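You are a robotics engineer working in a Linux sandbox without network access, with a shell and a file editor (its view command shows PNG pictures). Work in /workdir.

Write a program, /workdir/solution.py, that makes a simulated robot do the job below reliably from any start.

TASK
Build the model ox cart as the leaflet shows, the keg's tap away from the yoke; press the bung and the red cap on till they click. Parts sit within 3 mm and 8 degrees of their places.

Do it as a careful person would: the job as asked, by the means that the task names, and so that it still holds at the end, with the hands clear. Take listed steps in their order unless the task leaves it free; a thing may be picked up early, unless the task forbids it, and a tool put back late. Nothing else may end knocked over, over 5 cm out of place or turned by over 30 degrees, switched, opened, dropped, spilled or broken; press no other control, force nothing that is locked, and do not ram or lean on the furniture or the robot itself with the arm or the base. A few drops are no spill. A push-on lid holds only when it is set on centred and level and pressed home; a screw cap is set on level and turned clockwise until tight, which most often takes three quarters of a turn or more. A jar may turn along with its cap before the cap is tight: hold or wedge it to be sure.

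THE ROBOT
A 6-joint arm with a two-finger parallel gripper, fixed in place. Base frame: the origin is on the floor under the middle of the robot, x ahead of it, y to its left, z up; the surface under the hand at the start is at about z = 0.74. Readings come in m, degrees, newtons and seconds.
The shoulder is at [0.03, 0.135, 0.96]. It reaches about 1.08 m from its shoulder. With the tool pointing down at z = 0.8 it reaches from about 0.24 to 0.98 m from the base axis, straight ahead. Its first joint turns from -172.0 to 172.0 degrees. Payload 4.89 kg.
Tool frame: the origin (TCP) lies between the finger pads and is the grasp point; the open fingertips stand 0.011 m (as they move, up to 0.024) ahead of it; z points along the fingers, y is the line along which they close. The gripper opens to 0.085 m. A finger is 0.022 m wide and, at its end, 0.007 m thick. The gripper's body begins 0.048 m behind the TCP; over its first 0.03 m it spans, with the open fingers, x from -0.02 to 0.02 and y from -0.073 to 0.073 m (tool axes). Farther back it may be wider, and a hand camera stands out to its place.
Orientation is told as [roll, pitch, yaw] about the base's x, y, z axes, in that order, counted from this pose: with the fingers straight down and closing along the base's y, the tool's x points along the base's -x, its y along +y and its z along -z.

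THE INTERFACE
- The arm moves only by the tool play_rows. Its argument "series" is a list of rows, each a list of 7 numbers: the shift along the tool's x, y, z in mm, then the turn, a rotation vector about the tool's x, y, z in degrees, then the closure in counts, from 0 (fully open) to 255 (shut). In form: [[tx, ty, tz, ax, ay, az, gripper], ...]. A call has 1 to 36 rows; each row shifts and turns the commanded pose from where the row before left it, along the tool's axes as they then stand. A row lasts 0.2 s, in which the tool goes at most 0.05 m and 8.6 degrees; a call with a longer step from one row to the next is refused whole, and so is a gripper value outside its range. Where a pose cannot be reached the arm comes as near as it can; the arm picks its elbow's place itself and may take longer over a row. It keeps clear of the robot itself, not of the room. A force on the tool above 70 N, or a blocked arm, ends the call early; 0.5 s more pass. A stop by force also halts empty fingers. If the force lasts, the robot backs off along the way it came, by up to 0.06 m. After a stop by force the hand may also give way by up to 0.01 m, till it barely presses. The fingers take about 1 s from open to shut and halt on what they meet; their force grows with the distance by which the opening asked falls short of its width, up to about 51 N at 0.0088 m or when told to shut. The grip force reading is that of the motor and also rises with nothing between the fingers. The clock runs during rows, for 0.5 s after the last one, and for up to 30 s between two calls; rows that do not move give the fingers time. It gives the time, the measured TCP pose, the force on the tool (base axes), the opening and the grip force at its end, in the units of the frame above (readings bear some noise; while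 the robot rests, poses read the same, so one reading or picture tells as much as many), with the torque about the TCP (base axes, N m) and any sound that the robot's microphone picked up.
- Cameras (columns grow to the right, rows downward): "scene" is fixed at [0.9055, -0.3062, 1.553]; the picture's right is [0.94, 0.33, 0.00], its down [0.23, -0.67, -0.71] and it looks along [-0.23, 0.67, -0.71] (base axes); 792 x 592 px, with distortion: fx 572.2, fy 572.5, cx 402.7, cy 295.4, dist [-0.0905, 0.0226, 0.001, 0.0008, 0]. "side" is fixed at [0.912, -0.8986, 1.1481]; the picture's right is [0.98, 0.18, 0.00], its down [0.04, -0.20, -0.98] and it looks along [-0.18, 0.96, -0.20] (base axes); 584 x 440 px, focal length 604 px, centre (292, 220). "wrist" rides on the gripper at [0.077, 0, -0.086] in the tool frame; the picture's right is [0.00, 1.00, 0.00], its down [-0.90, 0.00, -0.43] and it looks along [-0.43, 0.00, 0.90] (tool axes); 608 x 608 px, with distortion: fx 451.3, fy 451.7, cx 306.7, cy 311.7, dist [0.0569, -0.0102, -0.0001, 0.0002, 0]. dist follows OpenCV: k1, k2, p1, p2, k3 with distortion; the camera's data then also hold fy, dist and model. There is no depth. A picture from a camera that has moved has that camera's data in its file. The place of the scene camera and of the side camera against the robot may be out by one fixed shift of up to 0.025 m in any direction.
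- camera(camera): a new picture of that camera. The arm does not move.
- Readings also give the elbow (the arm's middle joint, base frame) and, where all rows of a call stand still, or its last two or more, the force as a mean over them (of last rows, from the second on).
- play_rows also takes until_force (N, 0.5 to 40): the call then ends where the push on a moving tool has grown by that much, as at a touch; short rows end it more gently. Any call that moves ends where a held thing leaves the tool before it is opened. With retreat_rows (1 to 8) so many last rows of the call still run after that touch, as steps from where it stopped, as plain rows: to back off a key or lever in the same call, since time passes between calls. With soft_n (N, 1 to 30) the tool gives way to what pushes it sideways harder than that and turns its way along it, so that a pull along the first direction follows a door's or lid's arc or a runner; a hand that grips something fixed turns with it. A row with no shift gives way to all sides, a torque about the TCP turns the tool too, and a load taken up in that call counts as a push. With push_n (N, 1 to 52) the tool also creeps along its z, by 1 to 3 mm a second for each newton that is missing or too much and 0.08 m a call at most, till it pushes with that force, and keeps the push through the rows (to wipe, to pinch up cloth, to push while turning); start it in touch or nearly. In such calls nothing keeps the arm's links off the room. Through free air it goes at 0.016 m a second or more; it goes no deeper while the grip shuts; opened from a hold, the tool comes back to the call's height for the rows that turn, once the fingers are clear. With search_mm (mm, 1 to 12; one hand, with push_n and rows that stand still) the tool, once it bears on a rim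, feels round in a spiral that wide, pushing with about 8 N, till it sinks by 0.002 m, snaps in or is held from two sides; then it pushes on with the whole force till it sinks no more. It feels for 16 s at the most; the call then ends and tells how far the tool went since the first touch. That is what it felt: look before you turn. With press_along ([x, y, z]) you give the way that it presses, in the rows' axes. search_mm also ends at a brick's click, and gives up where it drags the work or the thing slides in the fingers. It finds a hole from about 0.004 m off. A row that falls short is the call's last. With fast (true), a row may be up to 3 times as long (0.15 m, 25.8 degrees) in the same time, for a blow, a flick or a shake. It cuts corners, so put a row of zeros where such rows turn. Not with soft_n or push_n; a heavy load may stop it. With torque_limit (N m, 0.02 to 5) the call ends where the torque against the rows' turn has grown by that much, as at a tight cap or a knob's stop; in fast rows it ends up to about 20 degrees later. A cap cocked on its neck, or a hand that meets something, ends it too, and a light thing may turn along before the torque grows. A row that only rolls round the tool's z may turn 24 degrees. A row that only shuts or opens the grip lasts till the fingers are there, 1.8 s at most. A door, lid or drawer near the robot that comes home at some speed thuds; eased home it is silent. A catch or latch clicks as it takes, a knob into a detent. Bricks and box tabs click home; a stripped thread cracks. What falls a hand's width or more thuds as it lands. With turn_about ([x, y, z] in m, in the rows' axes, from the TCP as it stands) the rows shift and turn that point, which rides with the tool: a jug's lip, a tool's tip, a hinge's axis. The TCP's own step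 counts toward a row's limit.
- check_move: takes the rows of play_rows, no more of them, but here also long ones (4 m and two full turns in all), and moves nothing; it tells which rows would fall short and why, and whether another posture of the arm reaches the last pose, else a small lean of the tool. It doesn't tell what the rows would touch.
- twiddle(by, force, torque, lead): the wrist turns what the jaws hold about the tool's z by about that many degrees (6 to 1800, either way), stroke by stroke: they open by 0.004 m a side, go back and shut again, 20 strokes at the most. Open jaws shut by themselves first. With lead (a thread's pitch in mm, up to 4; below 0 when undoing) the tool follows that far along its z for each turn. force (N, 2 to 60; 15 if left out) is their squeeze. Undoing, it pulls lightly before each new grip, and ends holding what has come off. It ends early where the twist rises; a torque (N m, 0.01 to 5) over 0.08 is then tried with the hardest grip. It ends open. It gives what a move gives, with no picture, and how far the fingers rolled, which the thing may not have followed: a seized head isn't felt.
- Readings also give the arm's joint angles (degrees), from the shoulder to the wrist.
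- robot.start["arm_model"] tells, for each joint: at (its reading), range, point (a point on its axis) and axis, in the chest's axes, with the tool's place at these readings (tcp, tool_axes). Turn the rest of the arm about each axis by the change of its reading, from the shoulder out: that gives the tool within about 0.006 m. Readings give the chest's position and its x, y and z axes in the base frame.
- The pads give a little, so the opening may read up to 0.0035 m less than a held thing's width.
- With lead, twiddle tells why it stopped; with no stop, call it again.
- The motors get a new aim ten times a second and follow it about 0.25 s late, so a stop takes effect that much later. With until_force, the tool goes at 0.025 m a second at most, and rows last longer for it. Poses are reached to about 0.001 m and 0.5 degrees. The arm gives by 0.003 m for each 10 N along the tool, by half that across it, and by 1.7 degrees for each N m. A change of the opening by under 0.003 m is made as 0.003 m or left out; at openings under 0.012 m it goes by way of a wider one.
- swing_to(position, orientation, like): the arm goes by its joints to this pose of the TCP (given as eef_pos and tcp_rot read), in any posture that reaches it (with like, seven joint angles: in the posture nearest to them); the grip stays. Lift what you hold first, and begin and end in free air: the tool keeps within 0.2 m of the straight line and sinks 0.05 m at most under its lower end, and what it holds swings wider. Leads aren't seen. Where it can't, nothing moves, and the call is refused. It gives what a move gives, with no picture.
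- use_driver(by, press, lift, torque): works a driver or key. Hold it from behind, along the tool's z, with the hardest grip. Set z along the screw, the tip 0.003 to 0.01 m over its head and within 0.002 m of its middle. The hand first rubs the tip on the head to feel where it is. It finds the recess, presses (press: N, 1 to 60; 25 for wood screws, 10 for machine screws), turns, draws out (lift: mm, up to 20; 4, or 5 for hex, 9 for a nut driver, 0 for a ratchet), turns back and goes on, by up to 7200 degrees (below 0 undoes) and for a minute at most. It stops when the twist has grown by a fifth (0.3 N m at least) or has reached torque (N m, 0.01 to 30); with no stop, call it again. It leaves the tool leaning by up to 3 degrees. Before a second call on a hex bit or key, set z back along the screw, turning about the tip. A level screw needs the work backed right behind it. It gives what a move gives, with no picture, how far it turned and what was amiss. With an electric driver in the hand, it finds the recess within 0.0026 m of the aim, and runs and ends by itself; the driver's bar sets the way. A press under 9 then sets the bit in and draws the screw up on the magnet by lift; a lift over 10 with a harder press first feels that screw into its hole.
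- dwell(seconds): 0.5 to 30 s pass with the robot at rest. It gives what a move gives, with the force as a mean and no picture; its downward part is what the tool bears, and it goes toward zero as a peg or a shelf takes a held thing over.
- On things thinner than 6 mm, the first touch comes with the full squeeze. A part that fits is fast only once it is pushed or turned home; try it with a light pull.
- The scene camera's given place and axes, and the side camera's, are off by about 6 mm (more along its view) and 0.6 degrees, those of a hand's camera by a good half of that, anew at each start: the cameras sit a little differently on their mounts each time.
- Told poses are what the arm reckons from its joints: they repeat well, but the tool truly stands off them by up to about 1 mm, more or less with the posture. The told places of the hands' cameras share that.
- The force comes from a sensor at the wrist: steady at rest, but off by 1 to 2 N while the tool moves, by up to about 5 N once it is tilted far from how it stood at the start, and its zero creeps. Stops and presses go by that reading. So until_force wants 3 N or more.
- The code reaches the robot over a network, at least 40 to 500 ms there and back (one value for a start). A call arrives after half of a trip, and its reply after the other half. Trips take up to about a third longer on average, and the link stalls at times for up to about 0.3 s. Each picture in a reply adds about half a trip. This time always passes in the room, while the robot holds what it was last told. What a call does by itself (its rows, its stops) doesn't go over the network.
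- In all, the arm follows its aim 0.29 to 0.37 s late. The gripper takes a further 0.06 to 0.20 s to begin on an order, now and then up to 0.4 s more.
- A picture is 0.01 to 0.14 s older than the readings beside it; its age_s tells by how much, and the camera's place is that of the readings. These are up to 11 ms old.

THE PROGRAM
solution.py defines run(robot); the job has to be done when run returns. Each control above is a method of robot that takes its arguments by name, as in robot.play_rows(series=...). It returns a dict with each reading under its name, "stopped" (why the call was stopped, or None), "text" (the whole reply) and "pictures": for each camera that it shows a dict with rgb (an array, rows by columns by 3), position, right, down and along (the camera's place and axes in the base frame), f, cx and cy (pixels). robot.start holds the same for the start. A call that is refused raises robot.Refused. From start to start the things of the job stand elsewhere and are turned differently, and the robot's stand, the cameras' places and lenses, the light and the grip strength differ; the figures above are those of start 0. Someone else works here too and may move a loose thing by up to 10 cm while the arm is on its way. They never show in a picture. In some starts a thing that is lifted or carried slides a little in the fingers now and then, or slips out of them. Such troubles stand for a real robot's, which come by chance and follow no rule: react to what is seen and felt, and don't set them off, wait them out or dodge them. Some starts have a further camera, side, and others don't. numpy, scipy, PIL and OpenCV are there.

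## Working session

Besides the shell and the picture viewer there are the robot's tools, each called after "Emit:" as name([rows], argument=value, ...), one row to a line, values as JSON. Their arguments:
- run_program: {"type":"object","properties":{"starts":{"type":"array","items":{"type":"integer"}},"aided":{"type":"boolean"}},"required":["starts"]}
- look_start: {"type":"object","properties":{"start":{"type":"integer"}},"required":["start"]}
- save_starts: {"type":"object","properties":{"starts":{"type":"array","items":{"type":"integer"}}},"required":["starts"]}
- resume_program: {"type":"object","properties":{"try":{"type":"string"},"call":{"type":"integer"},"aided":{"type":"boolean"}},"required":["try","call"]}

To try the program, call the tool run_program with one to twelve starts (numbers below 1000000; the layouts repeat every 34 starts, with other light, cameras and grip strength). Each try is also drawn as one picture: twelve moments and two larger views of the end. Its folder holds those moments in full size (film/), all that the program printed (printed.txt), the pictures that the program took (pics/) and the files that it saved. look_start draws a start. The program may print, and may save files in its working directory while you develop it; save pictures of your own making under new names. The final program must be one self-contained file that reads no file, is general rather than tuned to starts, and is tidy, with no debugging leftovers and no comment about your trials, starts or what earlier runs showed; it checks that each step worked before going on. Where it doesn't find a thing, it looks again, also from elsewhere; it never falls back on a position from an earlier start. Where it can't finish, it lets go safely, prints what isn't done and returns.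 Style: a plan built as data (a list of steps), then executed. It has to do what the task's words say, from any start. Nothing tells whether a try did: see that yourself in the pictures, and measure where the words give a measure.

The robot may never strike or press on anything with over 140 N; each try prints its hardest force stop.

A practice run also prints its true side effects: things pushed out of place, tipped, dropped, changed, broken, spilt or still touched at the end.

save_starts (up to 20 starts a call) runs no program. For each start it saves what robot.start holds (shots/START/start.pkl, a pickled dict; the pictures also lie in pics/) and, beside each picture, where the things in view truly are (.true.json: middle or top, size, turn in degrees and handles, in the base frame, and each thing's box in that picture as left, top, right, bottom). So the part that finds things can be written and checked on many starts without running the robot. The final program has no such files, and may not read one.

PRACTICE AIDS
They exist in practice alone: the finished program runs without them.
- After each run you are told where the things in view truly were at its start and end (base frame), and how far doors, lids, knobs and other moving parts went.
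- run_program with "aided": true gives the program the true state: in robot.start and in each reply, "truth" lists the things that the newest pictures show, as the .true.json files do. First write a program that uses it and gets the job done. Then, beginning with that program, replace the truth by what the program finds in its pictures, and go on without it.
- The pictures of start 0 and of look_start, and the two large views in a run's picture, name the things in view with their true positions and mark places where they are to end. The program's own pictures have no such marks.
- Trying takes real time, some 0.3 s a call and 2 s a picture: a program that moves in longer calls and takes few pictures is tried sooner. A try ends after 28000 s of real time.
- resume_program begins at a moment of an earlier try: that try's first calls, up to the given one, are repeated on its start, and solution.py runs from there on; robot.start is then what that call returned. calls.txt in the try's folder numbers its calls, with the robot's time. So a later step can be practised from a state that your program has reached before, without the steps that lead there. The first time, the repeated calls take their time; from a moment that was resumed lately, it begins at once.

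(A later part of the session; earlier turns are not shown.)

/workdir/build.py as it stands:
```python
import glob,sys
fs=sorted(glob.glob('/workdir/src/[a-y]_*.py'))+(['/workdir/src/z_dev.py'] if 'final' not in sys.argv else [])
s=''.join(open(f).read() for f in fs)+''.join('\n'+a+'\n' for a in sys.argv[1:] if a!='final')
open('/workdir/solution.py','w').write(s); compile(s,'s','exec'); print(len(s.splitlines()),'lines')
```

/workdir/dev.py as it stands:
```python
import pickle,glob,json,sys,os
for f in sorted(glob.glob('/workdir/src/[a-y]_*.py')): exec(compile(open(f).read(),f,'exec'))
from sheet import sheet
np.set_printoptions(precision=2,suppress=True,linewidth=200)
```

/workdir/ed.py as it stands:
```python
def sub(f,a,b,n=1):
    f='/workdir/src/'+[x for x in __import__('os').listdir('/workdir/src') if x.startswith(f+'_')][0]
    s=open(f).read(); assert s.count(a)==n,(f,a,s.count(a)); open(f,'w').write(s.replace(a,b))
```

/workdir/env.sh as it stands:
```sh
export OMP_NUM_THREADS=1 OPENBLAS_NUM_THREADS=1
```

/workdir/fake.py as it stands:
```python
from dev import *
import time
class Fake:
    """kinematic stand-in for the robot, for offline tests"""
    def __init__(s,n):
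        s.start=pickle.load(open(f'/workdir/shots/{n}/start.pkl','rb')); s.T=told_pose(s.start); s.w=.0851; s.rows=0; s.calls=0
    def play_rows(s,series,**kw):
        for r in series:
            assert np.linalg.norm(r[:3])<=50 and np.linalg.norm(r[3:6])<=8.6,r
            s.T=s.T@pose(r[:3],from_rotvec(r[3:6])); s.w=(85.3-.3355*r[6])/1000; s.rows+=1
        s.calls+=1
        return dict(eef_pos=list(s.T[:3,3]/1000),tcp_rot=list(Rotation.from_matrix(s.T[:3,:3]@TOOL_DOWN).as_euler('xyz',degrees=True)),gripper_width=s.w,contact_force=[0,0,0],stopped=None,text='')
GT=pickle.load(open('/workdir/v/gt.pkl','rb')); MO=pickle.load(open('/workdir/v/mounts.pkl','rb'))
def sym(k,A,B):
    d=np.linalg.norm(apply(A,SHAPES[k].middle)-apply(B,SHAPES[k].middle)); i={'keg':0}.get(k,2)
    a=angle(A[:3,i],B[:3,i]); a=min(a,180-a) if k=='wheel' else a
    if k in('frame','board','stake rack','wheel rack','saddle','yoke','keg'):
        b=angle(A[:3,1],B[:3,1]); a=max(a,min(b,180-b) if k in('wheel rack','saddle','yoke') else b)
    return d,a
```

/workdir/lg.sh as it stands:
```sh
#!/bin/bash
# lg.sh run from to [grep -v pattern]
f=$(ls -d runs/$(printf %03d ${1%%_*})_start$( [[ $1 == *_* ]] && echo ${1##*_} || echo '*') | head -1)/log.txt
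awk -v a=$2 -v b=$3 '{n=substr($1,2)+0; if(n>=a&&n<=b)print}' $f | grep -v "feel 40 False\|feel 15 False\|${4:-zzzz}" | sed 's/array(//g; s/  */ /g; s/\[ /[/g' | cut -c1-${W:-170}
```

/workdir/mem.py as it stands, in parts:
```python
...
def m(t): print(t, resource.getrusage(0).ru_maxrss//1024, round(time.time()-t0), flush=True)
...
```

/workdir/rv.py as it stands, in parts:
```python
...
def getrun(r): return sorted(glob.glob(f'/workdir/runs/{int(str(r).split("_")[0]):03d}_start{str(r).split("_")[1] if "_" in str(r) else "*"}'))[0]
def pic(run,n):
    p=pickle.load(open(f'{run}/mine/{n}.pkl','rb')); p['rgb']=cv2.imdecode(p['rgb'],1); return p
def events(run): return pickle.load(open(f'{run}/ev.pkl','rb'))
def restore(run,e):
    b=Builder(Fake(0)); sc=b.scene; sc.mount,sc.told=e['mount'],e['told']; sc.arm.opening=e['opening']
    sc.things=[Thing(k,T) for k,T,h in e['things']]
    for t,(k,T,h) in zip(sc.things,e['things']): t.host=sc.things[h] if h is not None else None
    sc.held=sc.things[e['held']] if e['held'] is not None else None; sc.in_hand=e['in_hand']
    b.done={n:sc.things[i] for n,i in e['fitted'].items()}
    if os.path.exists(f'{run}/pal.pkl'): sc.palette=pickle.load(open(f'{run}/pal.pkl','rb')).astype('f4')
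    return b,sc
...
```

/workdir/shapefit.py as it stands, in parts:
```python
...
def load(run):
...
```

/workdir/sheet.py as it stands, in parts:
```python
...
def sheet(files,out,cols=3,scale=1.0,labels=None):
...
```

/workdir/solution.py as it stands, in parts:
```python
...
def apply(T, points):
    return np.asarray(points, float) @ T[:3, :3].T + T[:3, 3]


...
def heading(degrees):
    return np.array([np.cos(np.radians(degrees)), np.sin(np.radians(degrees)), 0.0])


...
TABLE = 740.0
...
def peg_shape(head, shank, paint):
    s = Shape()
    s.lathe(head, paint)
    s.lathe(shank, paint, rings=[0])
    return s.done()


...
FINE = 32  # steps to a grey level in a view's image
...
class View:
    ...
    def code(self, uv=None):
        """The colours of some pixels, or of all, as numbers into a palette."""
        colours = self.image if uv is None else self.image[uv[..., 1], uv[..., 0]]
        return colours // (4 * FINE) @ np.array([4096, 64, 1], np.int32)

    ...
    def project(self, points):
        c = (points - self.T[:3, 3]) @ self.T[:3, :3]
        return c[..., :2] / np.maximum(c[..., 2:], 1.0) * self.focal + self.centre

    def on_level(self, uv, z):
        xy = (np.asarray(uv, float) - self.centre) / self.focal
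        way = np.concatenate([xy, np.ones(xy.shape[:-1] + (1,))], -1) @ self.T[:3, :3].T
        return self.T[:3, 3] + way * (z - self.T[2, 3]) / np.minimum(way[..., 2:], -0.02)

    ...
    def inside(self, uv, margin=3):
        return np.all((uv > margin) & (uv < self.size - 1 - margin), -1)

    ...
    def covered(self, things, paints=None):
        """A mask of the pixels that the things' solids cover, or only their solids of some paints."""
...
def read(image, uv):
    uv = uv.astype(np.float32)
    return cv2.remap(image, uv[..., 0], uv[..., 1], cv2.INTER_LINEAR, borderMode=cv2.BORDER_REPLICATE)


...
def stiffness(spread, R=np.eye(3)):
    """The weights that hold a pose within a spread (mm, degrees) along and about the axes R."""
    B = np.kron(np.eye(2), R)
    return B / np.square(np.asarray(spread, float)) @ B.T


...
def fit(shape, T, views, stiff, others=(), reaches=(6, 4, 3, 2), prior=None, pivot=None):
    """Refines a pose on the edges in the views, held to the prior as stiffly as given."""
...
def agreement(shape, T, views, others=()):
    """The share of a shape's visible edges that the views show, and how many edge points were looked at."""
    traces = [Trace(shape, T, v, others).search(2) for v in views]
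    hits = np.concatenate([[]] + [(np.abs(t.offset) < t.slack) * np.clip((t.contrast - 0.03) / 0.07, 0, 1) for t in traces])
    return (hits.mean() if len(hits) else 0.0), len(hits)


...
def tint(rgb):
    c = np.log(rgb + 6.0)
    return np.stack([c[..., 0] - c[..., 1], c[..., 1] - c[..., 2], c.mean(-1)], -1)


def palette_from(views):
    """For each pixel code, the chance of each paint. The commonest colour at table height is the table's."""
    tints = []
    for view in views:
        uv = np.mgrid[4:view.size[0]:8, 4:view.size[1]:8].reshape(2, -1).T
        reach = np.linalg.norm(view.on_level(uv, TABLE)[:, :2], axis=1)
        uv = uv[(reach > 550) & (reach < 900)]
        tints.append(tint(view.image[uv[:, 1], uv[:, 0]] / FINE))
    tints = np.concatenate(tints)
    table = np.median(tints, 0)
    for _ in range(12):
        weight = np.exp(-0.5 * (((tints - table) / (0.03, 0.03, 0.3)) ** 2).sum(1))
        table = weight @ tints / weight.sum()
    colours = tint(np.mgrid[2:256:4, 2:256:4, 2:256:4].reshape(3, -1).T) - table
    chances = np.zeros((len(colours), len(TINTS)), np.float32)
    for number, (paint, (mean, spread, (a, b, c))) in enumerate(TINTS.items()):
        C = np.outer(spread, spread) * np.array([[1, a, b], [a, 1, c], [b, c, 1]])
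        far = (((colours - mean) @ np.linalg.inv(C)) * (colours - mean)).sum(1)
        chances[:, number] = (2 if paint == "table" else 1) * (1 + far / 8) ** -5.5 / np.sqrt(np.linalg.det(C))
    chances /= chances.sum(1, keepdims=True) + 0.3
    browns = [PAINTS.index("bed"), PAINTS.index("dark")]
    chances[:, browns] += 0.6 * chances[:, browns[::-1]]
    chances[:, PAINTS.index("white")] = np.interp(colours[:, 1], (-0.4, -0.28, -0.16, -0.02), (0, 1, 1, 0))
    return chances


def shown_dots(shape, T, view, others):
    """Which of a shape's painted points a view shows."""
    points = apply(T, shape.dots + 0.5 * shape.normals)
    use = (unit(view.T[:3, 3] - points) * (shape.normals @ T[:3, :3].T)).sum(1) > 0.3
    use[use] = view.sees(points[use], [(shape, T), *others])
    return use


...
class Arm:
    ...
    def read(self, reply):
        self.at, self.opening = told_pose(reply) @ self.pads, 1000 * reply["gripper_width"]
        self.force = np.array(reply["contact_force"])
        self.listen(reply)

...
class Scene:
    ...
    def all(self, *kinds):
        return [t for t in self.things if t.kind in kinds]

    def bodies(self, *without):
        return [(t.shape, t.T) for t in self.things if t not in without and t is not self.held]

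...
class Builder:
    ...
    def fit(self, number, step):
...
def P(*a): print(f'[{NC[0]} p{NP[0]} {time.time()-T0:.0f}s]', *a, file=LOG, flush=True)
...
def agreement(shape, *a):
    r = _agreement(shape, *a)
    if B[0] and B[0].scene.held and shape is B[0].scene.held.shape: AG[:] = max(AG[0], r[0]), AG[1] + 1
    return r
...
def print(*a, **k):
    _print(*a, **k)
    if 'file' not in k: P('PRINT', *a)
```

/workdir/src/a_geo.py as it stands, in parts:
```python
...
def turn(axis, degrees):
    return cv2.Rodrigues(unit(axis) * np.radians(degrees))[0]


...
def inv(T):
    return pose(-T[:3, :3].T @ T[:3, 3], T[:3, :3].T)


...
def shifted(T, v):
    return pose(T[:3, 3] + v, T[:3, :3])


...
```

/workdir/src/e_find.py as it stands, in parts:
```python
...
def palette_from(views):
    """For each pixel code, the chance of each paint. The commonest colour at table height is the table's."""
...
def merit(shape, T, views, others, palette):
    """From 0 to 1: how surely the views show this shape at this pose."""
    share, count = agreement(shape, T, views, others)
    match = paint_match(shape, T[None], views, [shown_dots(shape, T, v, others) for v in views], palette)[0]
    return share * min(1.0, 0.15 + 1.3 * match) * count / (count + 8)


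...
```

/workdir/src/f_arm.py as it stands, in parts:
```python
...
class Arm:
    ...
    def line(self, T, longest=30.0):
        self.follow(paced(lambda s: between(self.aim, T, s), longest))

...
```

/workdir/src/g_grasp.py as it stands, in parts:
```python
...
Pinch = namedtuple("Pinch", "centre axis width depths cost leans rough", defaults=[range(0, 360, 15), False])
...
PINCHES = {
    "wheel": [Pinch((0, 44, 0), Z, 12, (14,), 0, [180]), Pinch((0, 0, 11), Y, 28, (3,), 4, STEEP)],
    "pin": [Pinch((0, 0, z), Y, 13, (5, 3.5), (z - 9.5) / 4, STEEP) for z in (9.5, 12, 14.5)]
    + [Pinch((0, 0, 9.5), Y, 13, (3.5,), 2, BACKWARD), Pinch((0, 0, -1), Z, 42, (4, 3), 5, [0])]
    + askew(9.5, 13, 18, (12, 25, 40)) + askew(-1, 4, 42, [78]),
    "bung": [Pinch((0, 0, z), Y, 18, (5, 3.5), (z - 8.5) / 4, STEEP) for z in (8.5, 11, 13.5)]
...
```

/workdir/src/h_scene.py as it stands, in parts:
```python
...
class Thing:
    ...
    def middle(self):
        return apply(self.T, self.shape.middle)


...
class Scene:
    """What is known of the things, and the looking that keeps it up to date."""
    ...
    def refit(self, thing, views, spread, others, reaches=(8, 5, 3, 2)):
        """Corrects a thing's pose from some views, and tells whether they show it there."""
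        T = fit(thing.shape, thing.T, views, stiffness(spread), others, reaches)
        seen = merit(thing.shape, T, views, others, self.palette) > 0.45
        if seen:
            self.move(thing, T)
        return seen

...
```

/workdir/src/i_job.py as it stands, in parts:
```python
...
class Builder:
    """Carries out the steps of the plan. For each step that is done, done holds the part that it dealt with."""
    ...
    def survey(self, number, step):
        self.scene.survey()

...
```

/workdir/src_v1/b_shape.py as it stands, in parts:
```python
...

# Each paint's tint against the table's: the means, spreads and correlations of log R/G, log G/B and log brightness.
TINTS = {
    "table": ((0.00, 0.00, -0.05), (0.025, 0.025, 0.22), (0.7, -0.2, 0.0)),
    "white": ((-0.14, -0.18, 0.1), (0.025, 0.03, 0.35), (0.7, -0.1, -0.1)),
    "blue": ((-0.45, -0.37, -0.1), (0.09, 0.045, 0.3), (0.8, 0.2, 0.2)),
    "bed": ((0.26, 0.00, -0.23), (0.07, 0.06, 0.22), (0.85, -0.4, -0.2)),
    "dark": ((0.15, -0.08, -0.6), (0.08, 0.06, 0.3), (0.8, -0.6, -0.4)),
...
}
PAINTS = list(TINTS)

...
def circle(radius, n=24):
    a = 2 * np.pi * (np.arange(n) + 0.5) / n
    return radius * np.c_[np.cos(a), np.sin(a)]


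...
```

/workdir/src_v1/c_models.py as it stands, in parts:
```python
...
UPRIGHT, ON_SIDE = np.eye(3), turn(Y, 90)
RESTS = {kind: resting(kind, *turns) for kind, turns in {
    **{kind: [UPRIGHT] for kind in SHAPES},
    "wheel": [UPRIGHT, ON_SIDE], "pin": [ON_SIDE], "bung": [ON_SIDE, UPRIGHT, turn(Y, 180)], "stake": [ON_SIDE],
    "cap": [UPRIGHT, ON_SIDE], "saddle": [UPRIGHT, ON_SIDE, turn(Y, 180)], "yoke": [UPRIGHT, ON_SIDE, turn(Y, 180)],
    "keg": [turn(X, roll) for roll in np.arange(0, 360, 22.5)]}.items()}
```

View /workdir/v/a.png

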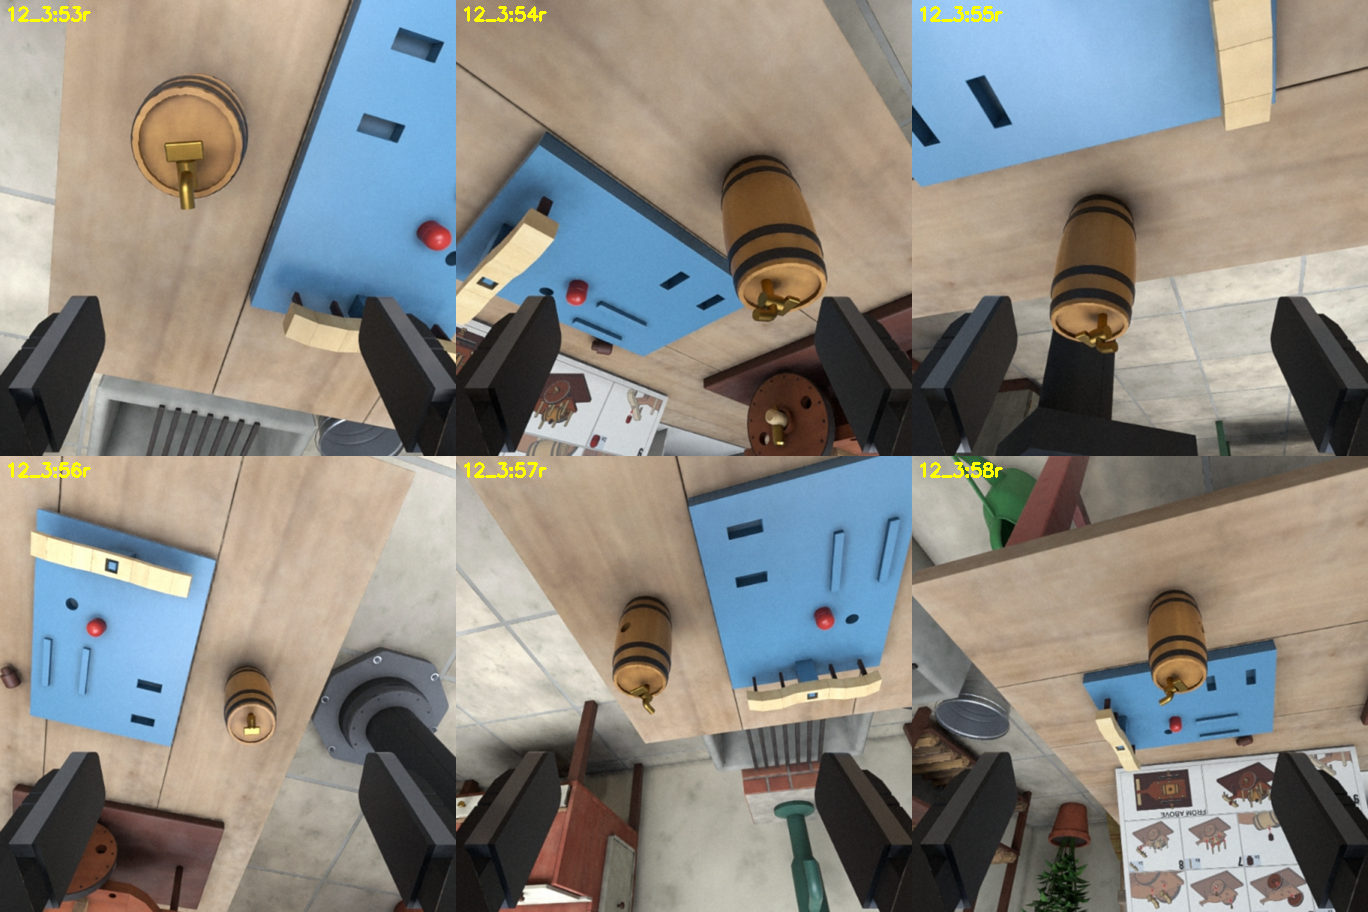

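```bash
cd /workdir && . ./env.sh && cat > t22.py <<'E'
from rv import *
import solution as S_
# collect tints by paint for things at known poses
rows=[]; stats=[]
for run in sorted(glob.glob('/workdir/runs/01[12]_start*')):
    if not os.path.exists(run+'/pal.pkl'): continue
    E=events(run); e0=[e for e in E if e['tag']=='survey']
    if not e0: continue
    b,sc=restore(run,e0[0]); views=[sc.view(pic(run,n)) for n in range(1,14)]
    tints=[]
    for view in views:
        uv = np.mgrid[4:view.size[0]:8, 4:view.size[1]:8].reshape(2, -1).T
        reach = np.linalg.norm(view.on_level(uv, TABLE)[:, :2], axis=1); uv = uv[(reach > 550) & (reach < 900)]
        tints.append(tint(view.image[uv[:, 1], uv[:, 0]] / FINE))
    tints = np.concatenate(tints); table = np.median(tints, 0)
    for _ in range(12):
        weight = np.exp(-0.5 * (((tints - table) / (0.03, 0.03, 0.3)) ** 2).sum(1)); table = weight @ tints / weight.sum()
    last={}
    for e in E:
        if e['pic']>=e0[0]['pic'] and e['tag'] in('refit','sits','spot'): last[e['pic']]=e
    rng=np.random.default_rng(0); keys=sorted(last); keys=[k for k in keys if k<150]
    for n in keys:
        b,sc=restore(run,last[n]); v=sc.view(pic(run,n)); extra=[(sc.held.shape,v.tool@sc.in_hand)] if sc.held else []
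        for t in sc.things:
            if t is sc.held or t.kind=='leaflet' or not v.inside(v.project(t.middle)): continue
            oth=sc.bodies(t)+extra; share,count=agreement(t.shape,t.T,[v],oth)
            if count<25: continue
            use=shown_dots(t.shape,t.T,v,oth)
            if use.sum()<10: continue
            uv=(v.project(apply(t.T,t.shape.dots[use]))+.5).clip(0,v.size-1).astype(int)
            match=sc.palette[v.code(uv),t.shape.paint[use]].mean()
            stats.append((run[14:],n,t.kind,share,match,count,np.linalg.norm(t.middle-v.T[:3,3])))
            if share>0.55:
                k=rng.permutation(len(uv))[:25]
                rows.append(np.c_[t.shape.paint[use][k],tint(v.image[uv[k,1],uv[k,0]]/FINE)-table,np.full(len(k),len(stats)-1)])
        # table
        uv=rng.uniform(10,590,(60,2)).astype(int); P=v.on_level(uv,TABLE); ok=~v.covered(sc.bodies()+extra+v.blockers)[uv[:,1],uv[:,0]]&(P@heading(45)>560)&(P@heading(45)<1000)&(np.abs(P@heading(135))<450)
        rows.append(np.c_[np.zeros(ok.sum()),tint(v.image[uv[ok,1],uv[ok,0]]/FINE)-table,np.full(ok.sum(),-1)])
    print(run,len(stats),flush=True)
pickle.dump((np.concatenate(rows),stats),open('v/tints2.pkl','wb'))
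E
time python t22.py | tail -1; python - <<'E'
import pickle,numpy as np,matplotlib; matplotlib.use('Agg')
E
```

```text
/workdir/runs/012_start7 2971
real	0m35.469s
user	0m37.977s
sys	0m1.116s
Traceback (most recent call last):
  File "<stdin>", line 1, in <module>
ModuleNotFoundError: No module named 'matplotlib'
```

```bash
cd /workdir && . ./env.sh && cat > t23.py <<'E'
from rv import *
R,stats=pickle.load(open('v/tints2.pkl','rb'))
ims=[]
for a,b in ((2,0),(2,1)):
  for group in (('table','pale','oak','brass'),('table','bed','dark','iron')):
    im=np.full((420,560,3),255,'u1')
    for p,c in zip(group,((160,160,160),(0,0,255),(0,160,0),(255,0,0))):
        d=R[R[:,0]==PAINTS.index(p)][:,1:4]; d=d[np.random.default_rng(0).permutation(len(d))[:2500]]
        for x,y in zip(((d[:,a]+2)*200).astype(int),(300-d[:,b]*450).astype(int)): cv2.circle(im,(int(x),int(y)),0,c,-1)
    cv2.line(im,(400,0),(400,420),(0,0,0)); cv2.line(im,(0,300),(560,300),(0,0,0)); ims.append(im)
sheet(ims,'v/a.png',2,1,['RG','RG','GB','GB'])
for k in sorted({s[2] for s in stats}):
    s=np.array([x[3:] for x in stats if x[2]==k and x[3]>0.35]); near=s[:,3]<220
    print(k,len(s),'share',np.percentile(s[:,0],(5,25,50)).round(2),'match',np.percentile(s[:,1],(2,10,25,50)).round(2),'| near',near.sum(),*( [np.percentile(s[near,0],(5,25,50)).round(2),np.percentile(s[near,1],(2,10,25,50)).round(2)] if near.any() else []))
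E
python t23.py
```

```text
board 92 share [0.61 0.84 0.9 ] match [0.82 0.89 0.92 0.94] | near 6 [0.56 0.66 0.86] [0.96 0.96 0.97 0.98]
bung 132 share [0.47 0.75 0.88] match [0.47 0.56 0.64 0.69] | near 76 [0.41 0.76 0.89] [0.46 0.53 0.64 0.72]
cap 65 share [0.52 0.85 0.95] match [0.44 0.53 0.55 0.6 ] | near 20 [0.39 0.6  0.73] [0.46 0.52 0.56 0.65]
frame 290 share [0.52 0.76 0.85] match [0.59 0.7  0.75 0.8 ] | near 64 [0.52 0.86 0.93] [0.57 0.69 0.74 0.81]
keg 151 share [0.58 0.8  0.86] match [0.34 0.47 0.55 0.66] | near 83 [0.62 0.82 0.88] [0.39 0.47 0.55 0.65]
pin 298 share [0.43 0.64 0.81] match [0.28 0.67 0.79 0.85] | near 196 [0.43 0.65 0.82] [0.28 0.71 0.81 0.87]
saddle 233 share [0.42 0.6  0.72] match [0.   0.02 0.09 0.46] | near 126 [0.42 0.61 0.76] [0.   0.03 0.25 0.52]
stake 698 share [0.48 0.7  0.84] match [0.17 0.27 0.44 0.59] | near 234 [0.41 0.62 0.81] [0.14 0.22 0.29 0.49]
stake rack 164 share [0.57 0.84 0.95] match [0.61 0.75 0.85 0.94] | near 5 [0.61 0.92 0.93] [0.86 0.87 0.88 0.92]
wheel 391 share [0.43 0.62 0.75] match [0.18 0.35 0.43 0.59] | near 206 [0.41 0.6  0.76] [0.31 0.41 0.46 0.74]
wheel rack 110 share [0.41 0.65 0.77] match [0.68 0.72 0.8  0.89] | near 4 [0.58 0.59 0.66] [0.83 0.85 0.88 0.91]
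yoke 64 share [0.64 0.83 0.92] match [0.22 0.51 0.67 0.74] | near 12 [0.6  0.87 0.93] [0.55 0.73 0.76 0.8 ]
```

View /workdir/v/a.png

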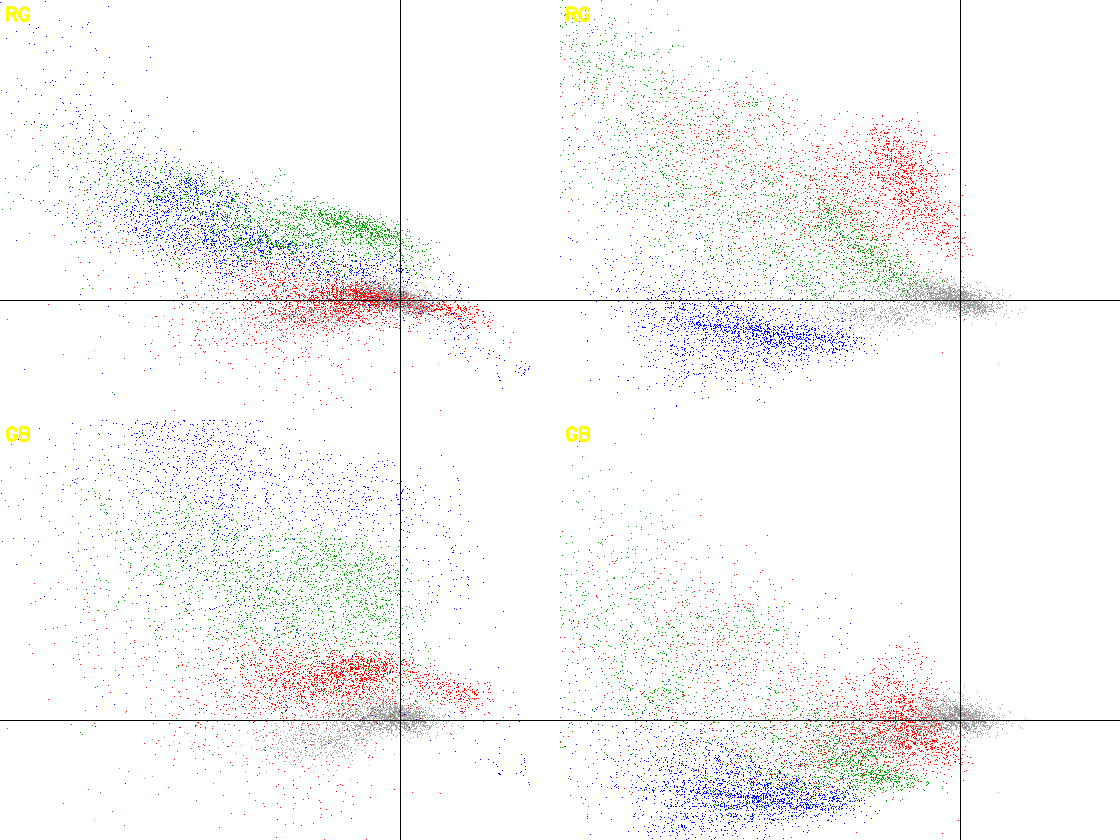

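```bash
cd /workdir && . ./env.sh && cat > t24.py <<'E'
from rv import *
R,stats=pickle.load(open('v/tints2.pkl','rb'))
def cov(spread,c): a,b,c=c; return np.outer(spread,spread)*np.array([[1,a,b],[a,1,c],[b,c,1]])
def dens(x,m,C): far=(((x-m)@np.linalg.inv(C))*(x-m)).sum(1); return (1+far/8)**-5.5/np.sqrt(np.linalg.det(C)),far
for i,p in enumerate(PAINTS):
    x=R[R[:,0]==i][:,1:4]
    if len(x)<100: continue
    m0,s0,c0=TINTS[p]; d0,_=dens(x,np.array(m0),cov(s0,c0)); m=np.array(m0)-(0,0,0.6); C=cov(s0,(0,0,0))*2; w=.5
    for _ in range(60):
        d1,far=dens(x,m,C); r=w*d1/(w*d1+(1-w)*d0+0.02); u=r*11/(8+far); w=r.mean(); m=u@x/u.sum(); C=((x-m).T*u)@(x-m)/r.sum()
    s=np.sqrt(np.diag(C)); K=C/np.outer(s,s)
    print(p,len(x),round(w,2),m.round(2).tolist(),s.round(3).tolist(),[round(K[0,1],1),round(K[0,2],1),round(K[1,2],1)])
E
python t24.py; cat mem.py; cat fake.py; ls shots | wc -l; ls runs | wc -l
```

```text
table 12042 0.16 [-0.03, -0.06, -0.46] [0.018, 0.022, 0.176] [np.float64(0.6), np.float64(0.2), np.float64(0.2)]
blue 8428 0.21 [-0.4, -0.33, -0.95] [0.175, 0.105, 0.259] [np.float64(0.9), np.float64(0.6), np.float64(0.6)]
bed 3644 0.44 [0.27, 0.03, -1.0] [0.116, 0.133, 0.427] [np.float64(0.9), np.float64(-0.6), np.float64(-0.5)]
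dark 9461 0.53 [0.34, 0.12, -1.47] [0.167, 0.165, 0.368] [np.float64(0.8), np.float64(-0.6), np.float64(-0.3)]
iron 5261 0.74 [-0.07, -0.17, -1.08] [0.053, 0.042, 0.278] [np.float64(0.7), np.float64(-0.4), np.float64(-0.2)]
pale 21978 0.85 [-0.01, 0.08, -0.38] [0.045, 0.051, 0.258] [np.float64(0.8), np.float64(-0.1), np.float64(0.1)]
oak 2656 0.6 [0.17, 0.29, -0.79] [0.065, 0.12, 0.361] [np.float64(0.9), np.float64(-0.5), np.float64(-0.5)]
brass 6374 0.45 [0.21, 0.64, -1.13] [0.092, 0.216, 0.24] [np.float64(0.6), np.float64(-0.6), np.float64(-0.5)]
red 1525 0.64 [0.71, 0.03, -1.06] [0.176, 0.091, 0.277] [np.float64(-0.1), np.float64(-0.2), np.float64(-0.4)]
from rv import *
import resource
def m(t): print(t, resource.getrusage(0).ru_maxrss//1024, round(time.time()-t0), flush=True)
t0=time.time()
run=getrun(sys.argv[1]); n=int(sys.argv[1].split('_')[1])
b=Builder(Fake(n)); sc=b.scene
sc.sweep=lambda k:[pic(run,i) for i in range(1,14)]
sc.views_of=lambda *a:[sc.view(pic(run,i)) for i in range(14,18)]
sp=Scene.spot
def spot(s,kind,*a,**k):
    r=sp(s,kind,*a,**k); m(f'{kind} {r[0]:.2f}'); return r
Scene.spot=spot
sc.survey(); m('survey')
for number,step in enumerate(PLAN):
    if step.kind in('bung','keg','pin') and step.action=='fit': b.plan_move(step,sc.all(step.kind)[0]); m(step.kind)
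from dev import *
import time
class Fake:
    """kinematic stand-in for the robot, for offline tests"""
    def __init__(s,n):
        s.start=pickle.load(open(f'/workdir/shots/{n}/start.pkl','rb')); s.T=told_pose(s.start); s.w=.0851; s.rows=0; s.calls=0
    def play_rows(s,series,**kw):
        for r in series:
            assert np.linalg.norm(r[:3])<=50 and np.linalg.norm(r[3:6])<=8.6,r
            s.T=s.T@pose(r[:3],from_rotvec(r[3:6])); s.w=(85.3-.3355*r[6])/1000; s.rows+=1
        s.calls+=1
        return dict(eef_pos=list(s.T[:3,3]/1000),tcp_rot=list(Rotation.from_matrix(s.T[:3,:3]@TOOL_DOWN).as_euler('xyz',degrees=True)),gripper_width=s.w,contact_force=[0,0,0],stopped=None,text='')
GT=pickle.load(open('/workdir/v/gt.pkl','rb')); MO=pickle.load(open('/workdir/v/mounts.pkl','rb'))
def sym(k,A,B):
    d=np.linalg.norm(apply(A,SHAPES[k].middle)-apply(B,SHAPES[k].middle)); i={'keg':0}.get(k,2)
    a=angle(A[:3,i],B[:3,i]); a=min(a,180-a) if k=='wheel' else a
    if k in('frame','board','stake rack','wheel rack','saddle','yoke','keg'):
        b=angle(A[:3,1],B[:3,1]); a=max(a,min(b,180-b) if k in('wheel rack','saddle','yoke') else b)
    return d,a
40
39
```

```bash
cd /workdir && . ./env.sh && cat > e1.py <<'E'
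from ed import sub
s=open('src/b_shape.py').read()
a=s.index("# Each paint's tint"); b=s.index('PAINTS = list(TINTS)')
s=s[:a]+'''# Each paint's tint against the table's, in the light and in shade: the means, spreads and correlations of
# log R/G, log G/B and log brightness.
TINTS = {
    "table": [((0.00, 0.00, -0.05), (0.025, 0.025, 0.22), (0.7, -0.2, 0.0)),
              ((-0.03, -0.06, -0.46), (0.022, 0.025, 0.2), (0.6, 0.2, 0.2))],
    "white": [((-0.14, -0.18, 0.1), (0.025, 0.03, 0.35), (0.7, -0.1, -0.1))],
    "blue": [((-0.45, -0.37, -0.1), (0.09, 0.045, 0.3), (0.8, 0.2, 0.2)),
             ((-0.4, -0.33, -0.95), (0.15, 0.09, 0.26), (0.85, 0.6, 0.6))],
    "bed": [((0.26, 0.00, -0.23), (0.07, 0.06, 0.22), (0.85, -0.4, -0.2)),
            ((0.27, 0.03, -1.0), (0.12, 0.13, 0.43), (0.9, -0.6, -0.5))],
    "dark": [((0.15, -0.08, -0.6), (0.08, 0.06, 0.3), (0.8, -0.6, -0.4)),
             ((0.34, 0.12, -1.47), (0.17, 0.17, 0.37), (0.8, -0.6, -0.3))],
    "iron": [((-0.04, -0.11, -0.89), (0.07, 0.09, 0.3), (0.85, -0.1, 0.0)),
             ((-0.07, -0.17, -1.08), (0.055, 0.045, 0.28), (0.7, -0.4, -0.2))],
    "pale": [((-0.04, 0.06, 0.2), (0.042, 0.045, 0.22), (0.8, -0.5, -0.4)),
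             ((-0.01, 0.09, -0.38), (0.04, 0.042, 0.26), (0.7, -0.1, 0.1))],
    "oak": [((0.14, 0.28, -0.15), (0.042, 0.093, 0.25), (0.8, -0.5, -0.4)),
            ((0.17, 0.29, -0.79), (0.065, 0.12, 0.36), (0.9, -0.5, -0.5))],
    "brass": [((0.11, 0.48, -0.65), (0.07, 0.185, 0.4), (0.7, -0.75, -0.7)),
              ((0.21, 0.64, -1.13), (0.09, 0.22, 0.24), (0.6, -0.6, -0.5))],
    "red": [((0.8, -0.11, -0.45), (0.15, 0.055, 0.25), (0.4, -0.75, -0.5)),
            ((0.71, 0.03, -1.06), (0.18, 0.09, 0.28), (-0.1, -0.2, -0.4))],
}
'''+s[b:]
open('src/b_shape.py','w').write(s)
sub('e','''    for number, (paint, (mean, spread, (a, b, c))) in enumerate(TINTS.items()):
        C = np.outer(spread, spread) * np.array([[1, a, b], [a, 1, c], [b, c, 1]])
        far = (((colours - mean) @ np.linalg.inv(C)) * (colours - mean)).sum(1)
        chances[:, number] = (2 if paint == "table" else 1) * (1 + far / 8) ** -5.5 / np.sqrt(np.linalg.det(C))
''','''    for number, paint in enumerate(PAINTS):
        for share, (mean, spread, (a, b, c)) in zip((2, 0.5) if paint == "table" else (1, 0.7), TINTS[paint]):
            C = np.outer(spread, spread) * np.array([[1, a, b], [a, 1, c], [b, c, 1]])
            far = (((colours - mean) @ np.linalg.inv(C)) * (colours - mean)).sum(1)
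            chances[:, number] += share * (1 + far / 8) ** -5.5 / np.sqrt(np.linalg.det(C))
''')
E
cp solution.py v/sol012.py; python e1.py && python build.py && cat > t25.py <<'E'
from rv import *
data=[]
for run in sorted(glob.glob('/workdir/runs/012_start*')):
    E=events(run); last={e['pic']:e for e in E if e['tag'] in('refit','sits','spot') and e['pic']>17}; k=0
    for n in sorted(last):
        b,sc=restore(run,last[n]); v=sc.view(pic(run,n)); extra=[(sc.held.shape,v.tool@sc.in_hand)] if sc.held else []
        for t in sc.all('stake'):
            if t is not sc.held and v.inside(v.project(t.middle),80) and np.linalg.norm(t.middle-v.T[:3,3])<215 and k<14:
                oth=sc.bodies(t)+extra
                if agreement(t.shape,t.T,[v],oth)[0]>0.4: data.append((v,t.T,[o for o in oth if np.linalg.norm(o[1][:3,3]-t.middle)<150 and o[0] is not t.shape])); k+=1; break
print(len(data))
def score(p):
    s=peg_shape([(p[0],0),(p[1],p[4]-p[2]),(p[3],p[4])],[(3,-12),(4.5,-10),(4.5,0)],'pale')
    return np.mean([agreement(s,fit(s,T,[v],stiffness((1.5,1.5,.2,1,1,3)),o,(4,3,2)),[v],o)[0] for v,T,o in data])
p=np.array([6.5,6,4,4.1,75.]); best=score(p); print(best)
for it in range(2):
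  for i,d in enumerate((.3,.2,1,.25,1)):
    for sg in (1,-1):
        while 1:
            q=p.copy(); q[i]+=sg*d/(1+it); v=score(q)
            if v>best+.001: best,p=v,q
            else: break
    print(p,round(best,3),flush=True)
E
time python t25.py
```

```text
2045 lines
79
0.9066813921628862
[ 6.5  6.   4.   4.1 75. ] 0.907
[ 6.5  6.   4.   4.1 75. ] 0.907
[ 6.5  6.   4.   4.1 75. ] 0.907
[ 6.5  6.   4.   4.1 75. ] 0.907
[ 6.5  6.   4.   4.1 75. ] 0.907
[ 6.5  6.   4.   4.1 75. ] 0.907
[ 6.5  5.9  4.   4.1 75. ] 0.909
[ 6.5  5.9  4.   4.1 75. ] 0.909
[ 6.5  5.9  4.   4.1 75. ] 0.909
[ 6.5  5.9  4.   4.1 75. ] 0.909
real	0m25.763s
user	0m27.659s
sys	0m1.001s
```

```bash
cd /workdir && . ./env.sh && cat > e1.py <<'E'
from ed import sub
sub('c','''    "keg": [turn(X, roll) for roll in np.arange(0, 360, 22.5)]}.items()}''','''    "keg": [ON_SIDE] + [turn(X, roll) for roll in np.arange(0, 360, 22.5)]}.items()}''')
sub('c','UPRIGHT, ON_SIDE = np.eye(3), turn(Y, 90)','UPRIGHT, ON_SIDE = np.eye(3), turn(Y, 90)')
sub('e','for rest in RESTS[kind][:1] if kind == "keg" else RESTS[kind]:','for rest in RESTS[kind][:2 if kind == "keg" else None]:')
sub('g','''    "keg": [Pinch((0, 0, 0), turn(X, roll) @ Y, 57, (12, 6), 0.7 * (roll % 22.5 > 0)) for roll in np.arange(0, 180, 11.25)],
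''','''    "keg": [Pinch((0, 0, 0), turn(X, roll) @ Y, 57, (12, 6), 0.7 * (roll % 22.5 > 0)) for roll in np.arange(0, 180, 11.25)]
    + [Pinch((-27, 0, 0), turn(X, roll) @ Y, 55.5, (8,), 4) for roll in np.arange(0, 180, 22.5)],
''')
E
python e1.py && python build.py && cat > t26.py <<'E'
from rv import *
stats={}; rng=np.random.default_rng(0)
for run in sorted(glob.glob('/workdir/runs/01[12]_start*')):
    if not os.path.exists(run+'/pal.pkl'): continue
    E=events(run); e0=[e for e in E if e['tag']=='survey']
    if not e0: continue
    b,sc=restore(run,e0[0]); pal=palette_from([sc.view(pic(run,n)) for n in range(1,14)]); pickle.dump(pal.astype('f2'),open(run+'/pal2.pkl','wb'))
    last={e['pic']:e for e in E if e['tag'] in('refit',) and e0[0]['pic']<e['pic']<170}
    for n in sorted(last):
        b,sc=restore(run,last[n]); v=sc.view(pic(run,n))
        if sc.held: continue
        ts=[t for t in sc.things if t.kind in PINCHES]; t=min(ts,key=lambda t:np.linalg.norm(t.middle-apply(v.tool,45*Z)))
        if np.linalg.norm(t.middle-apply(v.tool,45*Z))>70: continue
        oth=sc.bodies(t); st=stiffness((1.5, 1.5, 0.4, 1, 1, 3)); T=fit(t.shape,t.T,[v],st,oth,(8,5,3,2))
        U=fit(t.shape,shifted(t.T,rng.uniform(15,50)*heading(rng.uniform(0,360))),[v],st,oth,(8,5,3,2))
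        stats.setdefault(t.kind,[]).append((merit(t.shape,T,[v],oth,sc.palette),merit(t.shape,T,[v],oth,pal),agreement(t.shape,T,[v],oth)[0],merit(t.shape,U,[v],oth,pal),agreement(t.shape,U,[v],oth)[0]))
        if stats[t.kind][-1][1]<.5: print(run[14:],n,t.kind,np.round(stats[t.kind][-1],2))
for k,s in stats.items():
    s=np.array(s); print(k,len(s),'old',np.percentile(s[:,0],(0,10,50)).round(2),'new',np.percentile(s[:,1],(0,10,50)).round(2),'share',np.percentile(s[:,2],(0,10,50)).round(2),'neg',np.percentile(s[:,3],(50,90,100)).round(2),np.percentile(s[:,4],(50,90,100)).round(2))
E
time python t26.py
```

```text
2046 lines
011_start10 30 pin [0.48 0.48 0.54 0.02 0.11]
011_start10 77 bung [0.32 0.32 0.35 0.04 0.24]
011_start10 80 bung [0.18 0.18 0.2  0.04 0.19]
011_start14 97 bung [0.   0.   0.01 0.01 0.06]
011_start18 36 pin [0.01 0.01 0.04 0.01 0.04]
011_start18 67 pin [0.27 0.25 0.31 0.   0.  ]
012_start16 102 stake [0.   0.   0.01 0.01 0.07]
012_start24 34 pin [0.42 0.46 0.93 0.   0.01]
012_start24 51 pin [0.07 0.06 0.32 0.07 0.31]
012_start29 37 pin [0.   0.   0.02 0.01 0.08]
012_start3 38 pin [0.4  0.4  0.46 0.   0.  ]
012_start7 41 pin [0.26 0.26 0.28 0.01 0.06]
012_start7 110 stake [0.26 0.41 0.46 0.02 0.17]
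wheel 49 old [0.65 0.74 0.8 ] new [0.65 0.74 0.8 ] share [0.69 0.79 0.85] neg [0.06 0.11 0.41] [0.2  0.32 0.48]
pin 80 old [0.   0.55 0.82] new [0.   0.58 0.82] share [0.02 0.72 0.91] neg [0.01 0.04 0.2 ] [0.04 0.2  0.47]
saddle 49 old [0.33 0.37 0.75] new [0.58 0.6  0.78] share [0.61 0.77 0.87] neg [0.02 0.07 0.32] [0.08 0.24 0.38]
keg 29 old [0.65 0.7  0.85] new [0.79 0.82 0.87] share [0.81 0.86 0.89] neg [0.05 0.09 0.11] [0.12 0.17 0.19]
bung 32 old [0.   0.68 0.85] new [0.   0.76 0.85] share [0.01 0.81 0.93] neg [0.03 0.12 0.39] [0.14 0.27 0.43]
stake 61 old [0.   0.32 0.43] new [0.   0.63 0.79] share [0.01 0.73 0.94] neg [0.02 0.04 0.13] [0.1  0.29 1.  ]
yoke 4 old [0.89 0.9  0.92] new [0.89 0.9  0.92] share [0.96 0.96 0.98] neg [0.01 0.03 0.04] [0.05 0.09 0.09]
cap 7 old [0.54 0.58 0.86] new [0.59 0.74 0.86] share [0.64 0.81 0.93] neg [0.04 0.06 0.07] [0.25 0.33 0.38]
real	0m32.393s
user	0m34.280s
sys	0m0.876s
```

```bash
cd /workdir && . ./env.sh && python - <<'E'
from ed import sub
sub('h','seen = merit(thing.shape, T, views, others, self.palette) > 0.45','seen = merit(thing.shape, T, views, others, self.palette) > 0.4')
E
python build.py; cat > t27.py <<'E'
from rv import *
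runs=[r for r in sorted(glob.glob('/workdir/runs/0[1-9][0-9]_start*')) if os.path.exists(r+'/mine/17.pkl')]
if sys.argv[2:]: runs=[getrun(a) for a in sys.argv[2:]]
sp=Scene.spot
for run in runs[int(sys.argv[1])::2]:
    t0=time.time(); b=Builder(Fake(0)); sc=b.scene; E=events(run) if os.path.exists(run+'/ev.pkl') and os.path.getsize(run+'/ev.pkl') else []
    e0=[e for e in E if e['tag']=='survey']
    if E: sc.told=sc.mount=E[0]['told']
    sc.sweep=lambda k:[pic(run,i) for i in range(1,14)]
    sc.views_of=lambda *a:[sc.view(pic(run,i)) for i in range(e0[0]['pic']-3,e0[0]['pic']+1)] if e0 else []
    msg=[]
    def spot(s,kind,*a,**k):
        r=sp(s,kind,*a,**k); msg.append(f'{kind.split()[-2 if " " in kind[5:] else -1][:5]} {r[0]:.2f}'); return r
    Scene.spot=spot
    sc.survey(); bad=[]
    if e0:
        for t in sc.things:
            d=min([np.linalg.norm(t.middle-apply(T,t.shape.middle)) for k,T,h in e0[0]['things'] if k==t.kind]+[999])
            if d>4 and not t.host: bad.append((t.kind,round(d),t.middle.round().tolist()))
    print(run[14:],' '.join(m for m in msg if not m.startswith('hem')),len(sc.all('leaflet')),bad,round(time.time()-t0),flush=True)
E
(python t27.py 0 > v/t27_0.txt 2>&1 & python t27.py 1 > v/t27_1.txt 2>&1 &) ; n=$(grep -m1 "PRINT check" runs/012_start7/log.txt | sed 's/\[\([0-9]*\).*/\1/'); W=150 ./lg.sh 12_7 $((n-40)) $((n+60)) "refit frame"
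```

```text
2046 lines
[261 p68 893s] feel 8 False before [-0.04 -0.15 0.2 ] after [-0.16 -0.32 0.38 -0.07 -0.02 0.04] [-0.7 -1.3 -0.6]
[263 p68 898s] held 17.6 [-0.5 -1.4 -1.3] [-0.02 -0. 0.5 -0. 0.03 -0. ]
[266 p69 911s] sight 0.86 1 [0.49 0.62 0.29 0.05 -0.21 0.09]
[266 p69 911s] refit keg True 0.76 [-0.83 0.64 0.3 0.13 0.23 -0.07]
[268 p69 918s] feel 9 True before [0.2 -0.14 -0.38] after [0.58 0.12 8.16 -0.05 -0.37 0.04] [0.1 -2.3 1. ]
[271 p70 923s] refit keg True 0.89 [-0.2 0.52 0.26 -0.12 0.12 -0.05]
[271 p70 923s] sits bung True 0.72 [0.05 0.71 7.34] [-4.85 5.31 0. ]
[275 p71 930s] refit keg True 0.82 [0.35 -0.52 -0.64 0.28 -0.42 0.01]
[275 p71 930s] sits bung True 0.85 [0.3 0.34 6.06] [-4.92 4.35 -0. ]
[278 p71 935s] feel 4 True before [0.18 -0.06 -0.23] after [0.7 -0.12 10.94 -0.28 0.28 0.06] [-0.4 -0.7 0.9]
[279 p71 940s] push 3 [2. 0.7 -0.7] [-0.3 -1.3 2.3]
[280 p71 945s] push 10 [0.3 -0.7 -1.5] [0.6 -2. 10.3]
[281 p71 950s] push 20 [0.1 0.3 -2.09] [0. -2.3 16.9]
[282 p71 955s] TEXT None ['heard: snap'] [-2.0, -2.2, 30.6]
[282 p71 955s] push 32 [0.9 0.3 -5.09] [-2. -2.2 30.6]
[293 p75 981s] sits wheel True 0.69 [-0.12 -0.74 -0.3 ] [0.37 0.04 -0. ]
[293 p75 981s] sits wheel True 0.81 [0.07 -0.79 -1.29] [-0.39 0.09 0. ]
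[293 p75 981s] sits pin True 0.8 [-0.82 -0.16 0.41] [-3.47 -3.28 -0. ]
[293 p75 982s] sits pin True 0.84 [-0.04 0.82 0.47] [-4.75 2.39 0. ]
[293 p75 982s] sits keg False 0.86 [-2.02 0.2 0.47] [-0.31 -0.03 -0.15]
[300 p78 1001s] spot keg 3 0.8 [0.01 -0.11 -0. 0.68 -0.89 0.15]
[300 p78 1002s] sits keg False 0.85 [-1.89 0.19 0.64] [0.62 -0.08 -0.03]
[300 p78 1002s] PRINT check cart: the keg is out of place
[302 p78 1007s] feel 10 False before [0. 0.1 0. ] after [-0.1 -0.2 -0.1 -0.1 0. 0. ] [-0.7 -1.2 -0.7]
[309 p81 1031s] spot keg 3 0.77 [0.02 0.3 0.23 -0.13 0.39 -0.15]
[309 p81 1031s] take keg [525.18 430.19 879.78] cost 0.0 tilt 0 0 ((0, 0, 0), [0., 1., 0.]), 57) open 68 68
[312 p82 1038s] refit keg True 0.76 [0.07 -0.23 -0.19 -0.1 0.22 0.17]
[315 p82 1043s] feel 8 False before [-0.15 0.31 -0.02] after [-0.55 -0.19 -0.42 -0.01 -0.11 0.04] [-0.6 -0.4 0.1]
[317 p82 1051s] held 56.9 [-0.6 -0.8 -1.7] [-0.24 0. -0.22 -0. 0.08 -0. ]
[319 p83 1054s] sight 0.72 1 [-0.33 -0.13 -0.24 0.59 -0.05 0.13]
[321 p83 1062s] feel 9 False before [-0.17 -0.35 -0.07] after [0.35 -0.2 2.91 0.09 0.06 -0.1 ] [-1.9 -1.5 6.1]
[324 p84 1067s] sits keg True 0.8 [-0.04 -0.32 0.45] [-0.83 0.11 0.05]
[333 p88 1090s] sits wheel True 0.69 [-0.01 -0.77 -0.25] [0.36 0.15 -0. ]
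[333 p88 1090s] sits wheel True 0.82 [0.02 -0.78 -1.3 ] [-0.44 0.08 0. ]
[333 p88 1090s] sits pin True 0.81 [-0.89 0.08 0.44] [-3.17 -3.27 0. ]
[333 p88 1091s] sits pin True 0.84 [0.05 0.79 0.51] [-4.88 2.2 0. ]
[333 p88 1091s] sits keg True 0.86 [-0.2 -0.37 0.56] [-0.7 -0.03 -0.02]
[333 p88 1091s] refit keg True 0.85 [-0.01 -0.01 0.01 0.2 -0.2 0.01]
[333 p88 1091s] sits bung True 0.88 [-0.04 0.27 -0.36] [-1.26 0.71 0. ]
[333 p88 1092s] take stake [466.59 661.55 798.76] cost 0.0 tilt 0 0 ((0, 0, 63), [0., 1., 0.]), 12.2) open 23.2 23.2
[336 p89 1098s] refit stake True 0.66 [0.11 0.15 -0.03 -0.04 0.08 -0.14]
[339 p89 1103s] feel 8 False before [-0.68 -0.31 -0.06] after [-0.77 -0.14 -0.49 -0.1 0.1 -0.14] [-1.1 -0.6 -0.5]
[341 p89 1109s] held 12.1 [-1.3 -0.5 -0.7] [-0.73 -0. -0.49 0. -0.04 0. ]
[344 p90 1117s] sight 0.81 1 [-0.1 0.59 0.01 -0.6 -0.1 0.01]
[346 p90 1124s] feel 9 False before [-0.5 -0.59 -0.34] after [-0.07 -0.06 2.02 -0.05 -0.12 -0.18] [-2. -1.6 5.2]
[349 p91 1129s] sits stake True 0.58 [-0.04 -0.61 -0.18] [-0.03 -0.03 0. ]
[349 p91 1129s] take stake [421.59 683.36 798.76] cost 0.1 tilt 0 0 ((0, 0, 63), [0., 1., 0.]), 12.2) open 23.2 23.2
[352 p92 1134s] refit stake True 0.71 [-0.04 0.07 -0.03 0.02 0.21 0.02]
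[354 p92 1137s] feel 8 False before [-0.28 0.08 -0.13] after [-0.19 0.51 -0.98 -0.02 0.02 -0.2 ] [-1.3 -0.6 -0.1]
[356 p92 1142s] held 12.1 [-1.1 -0.7 -0.6] [-0.4 -0. -0.88 0. -0.01 0. ]
[359 p93 1150s] sight 0.9 1 [-0.21 0.5 -0.01 -0.51 -0.17 -0. ]
```

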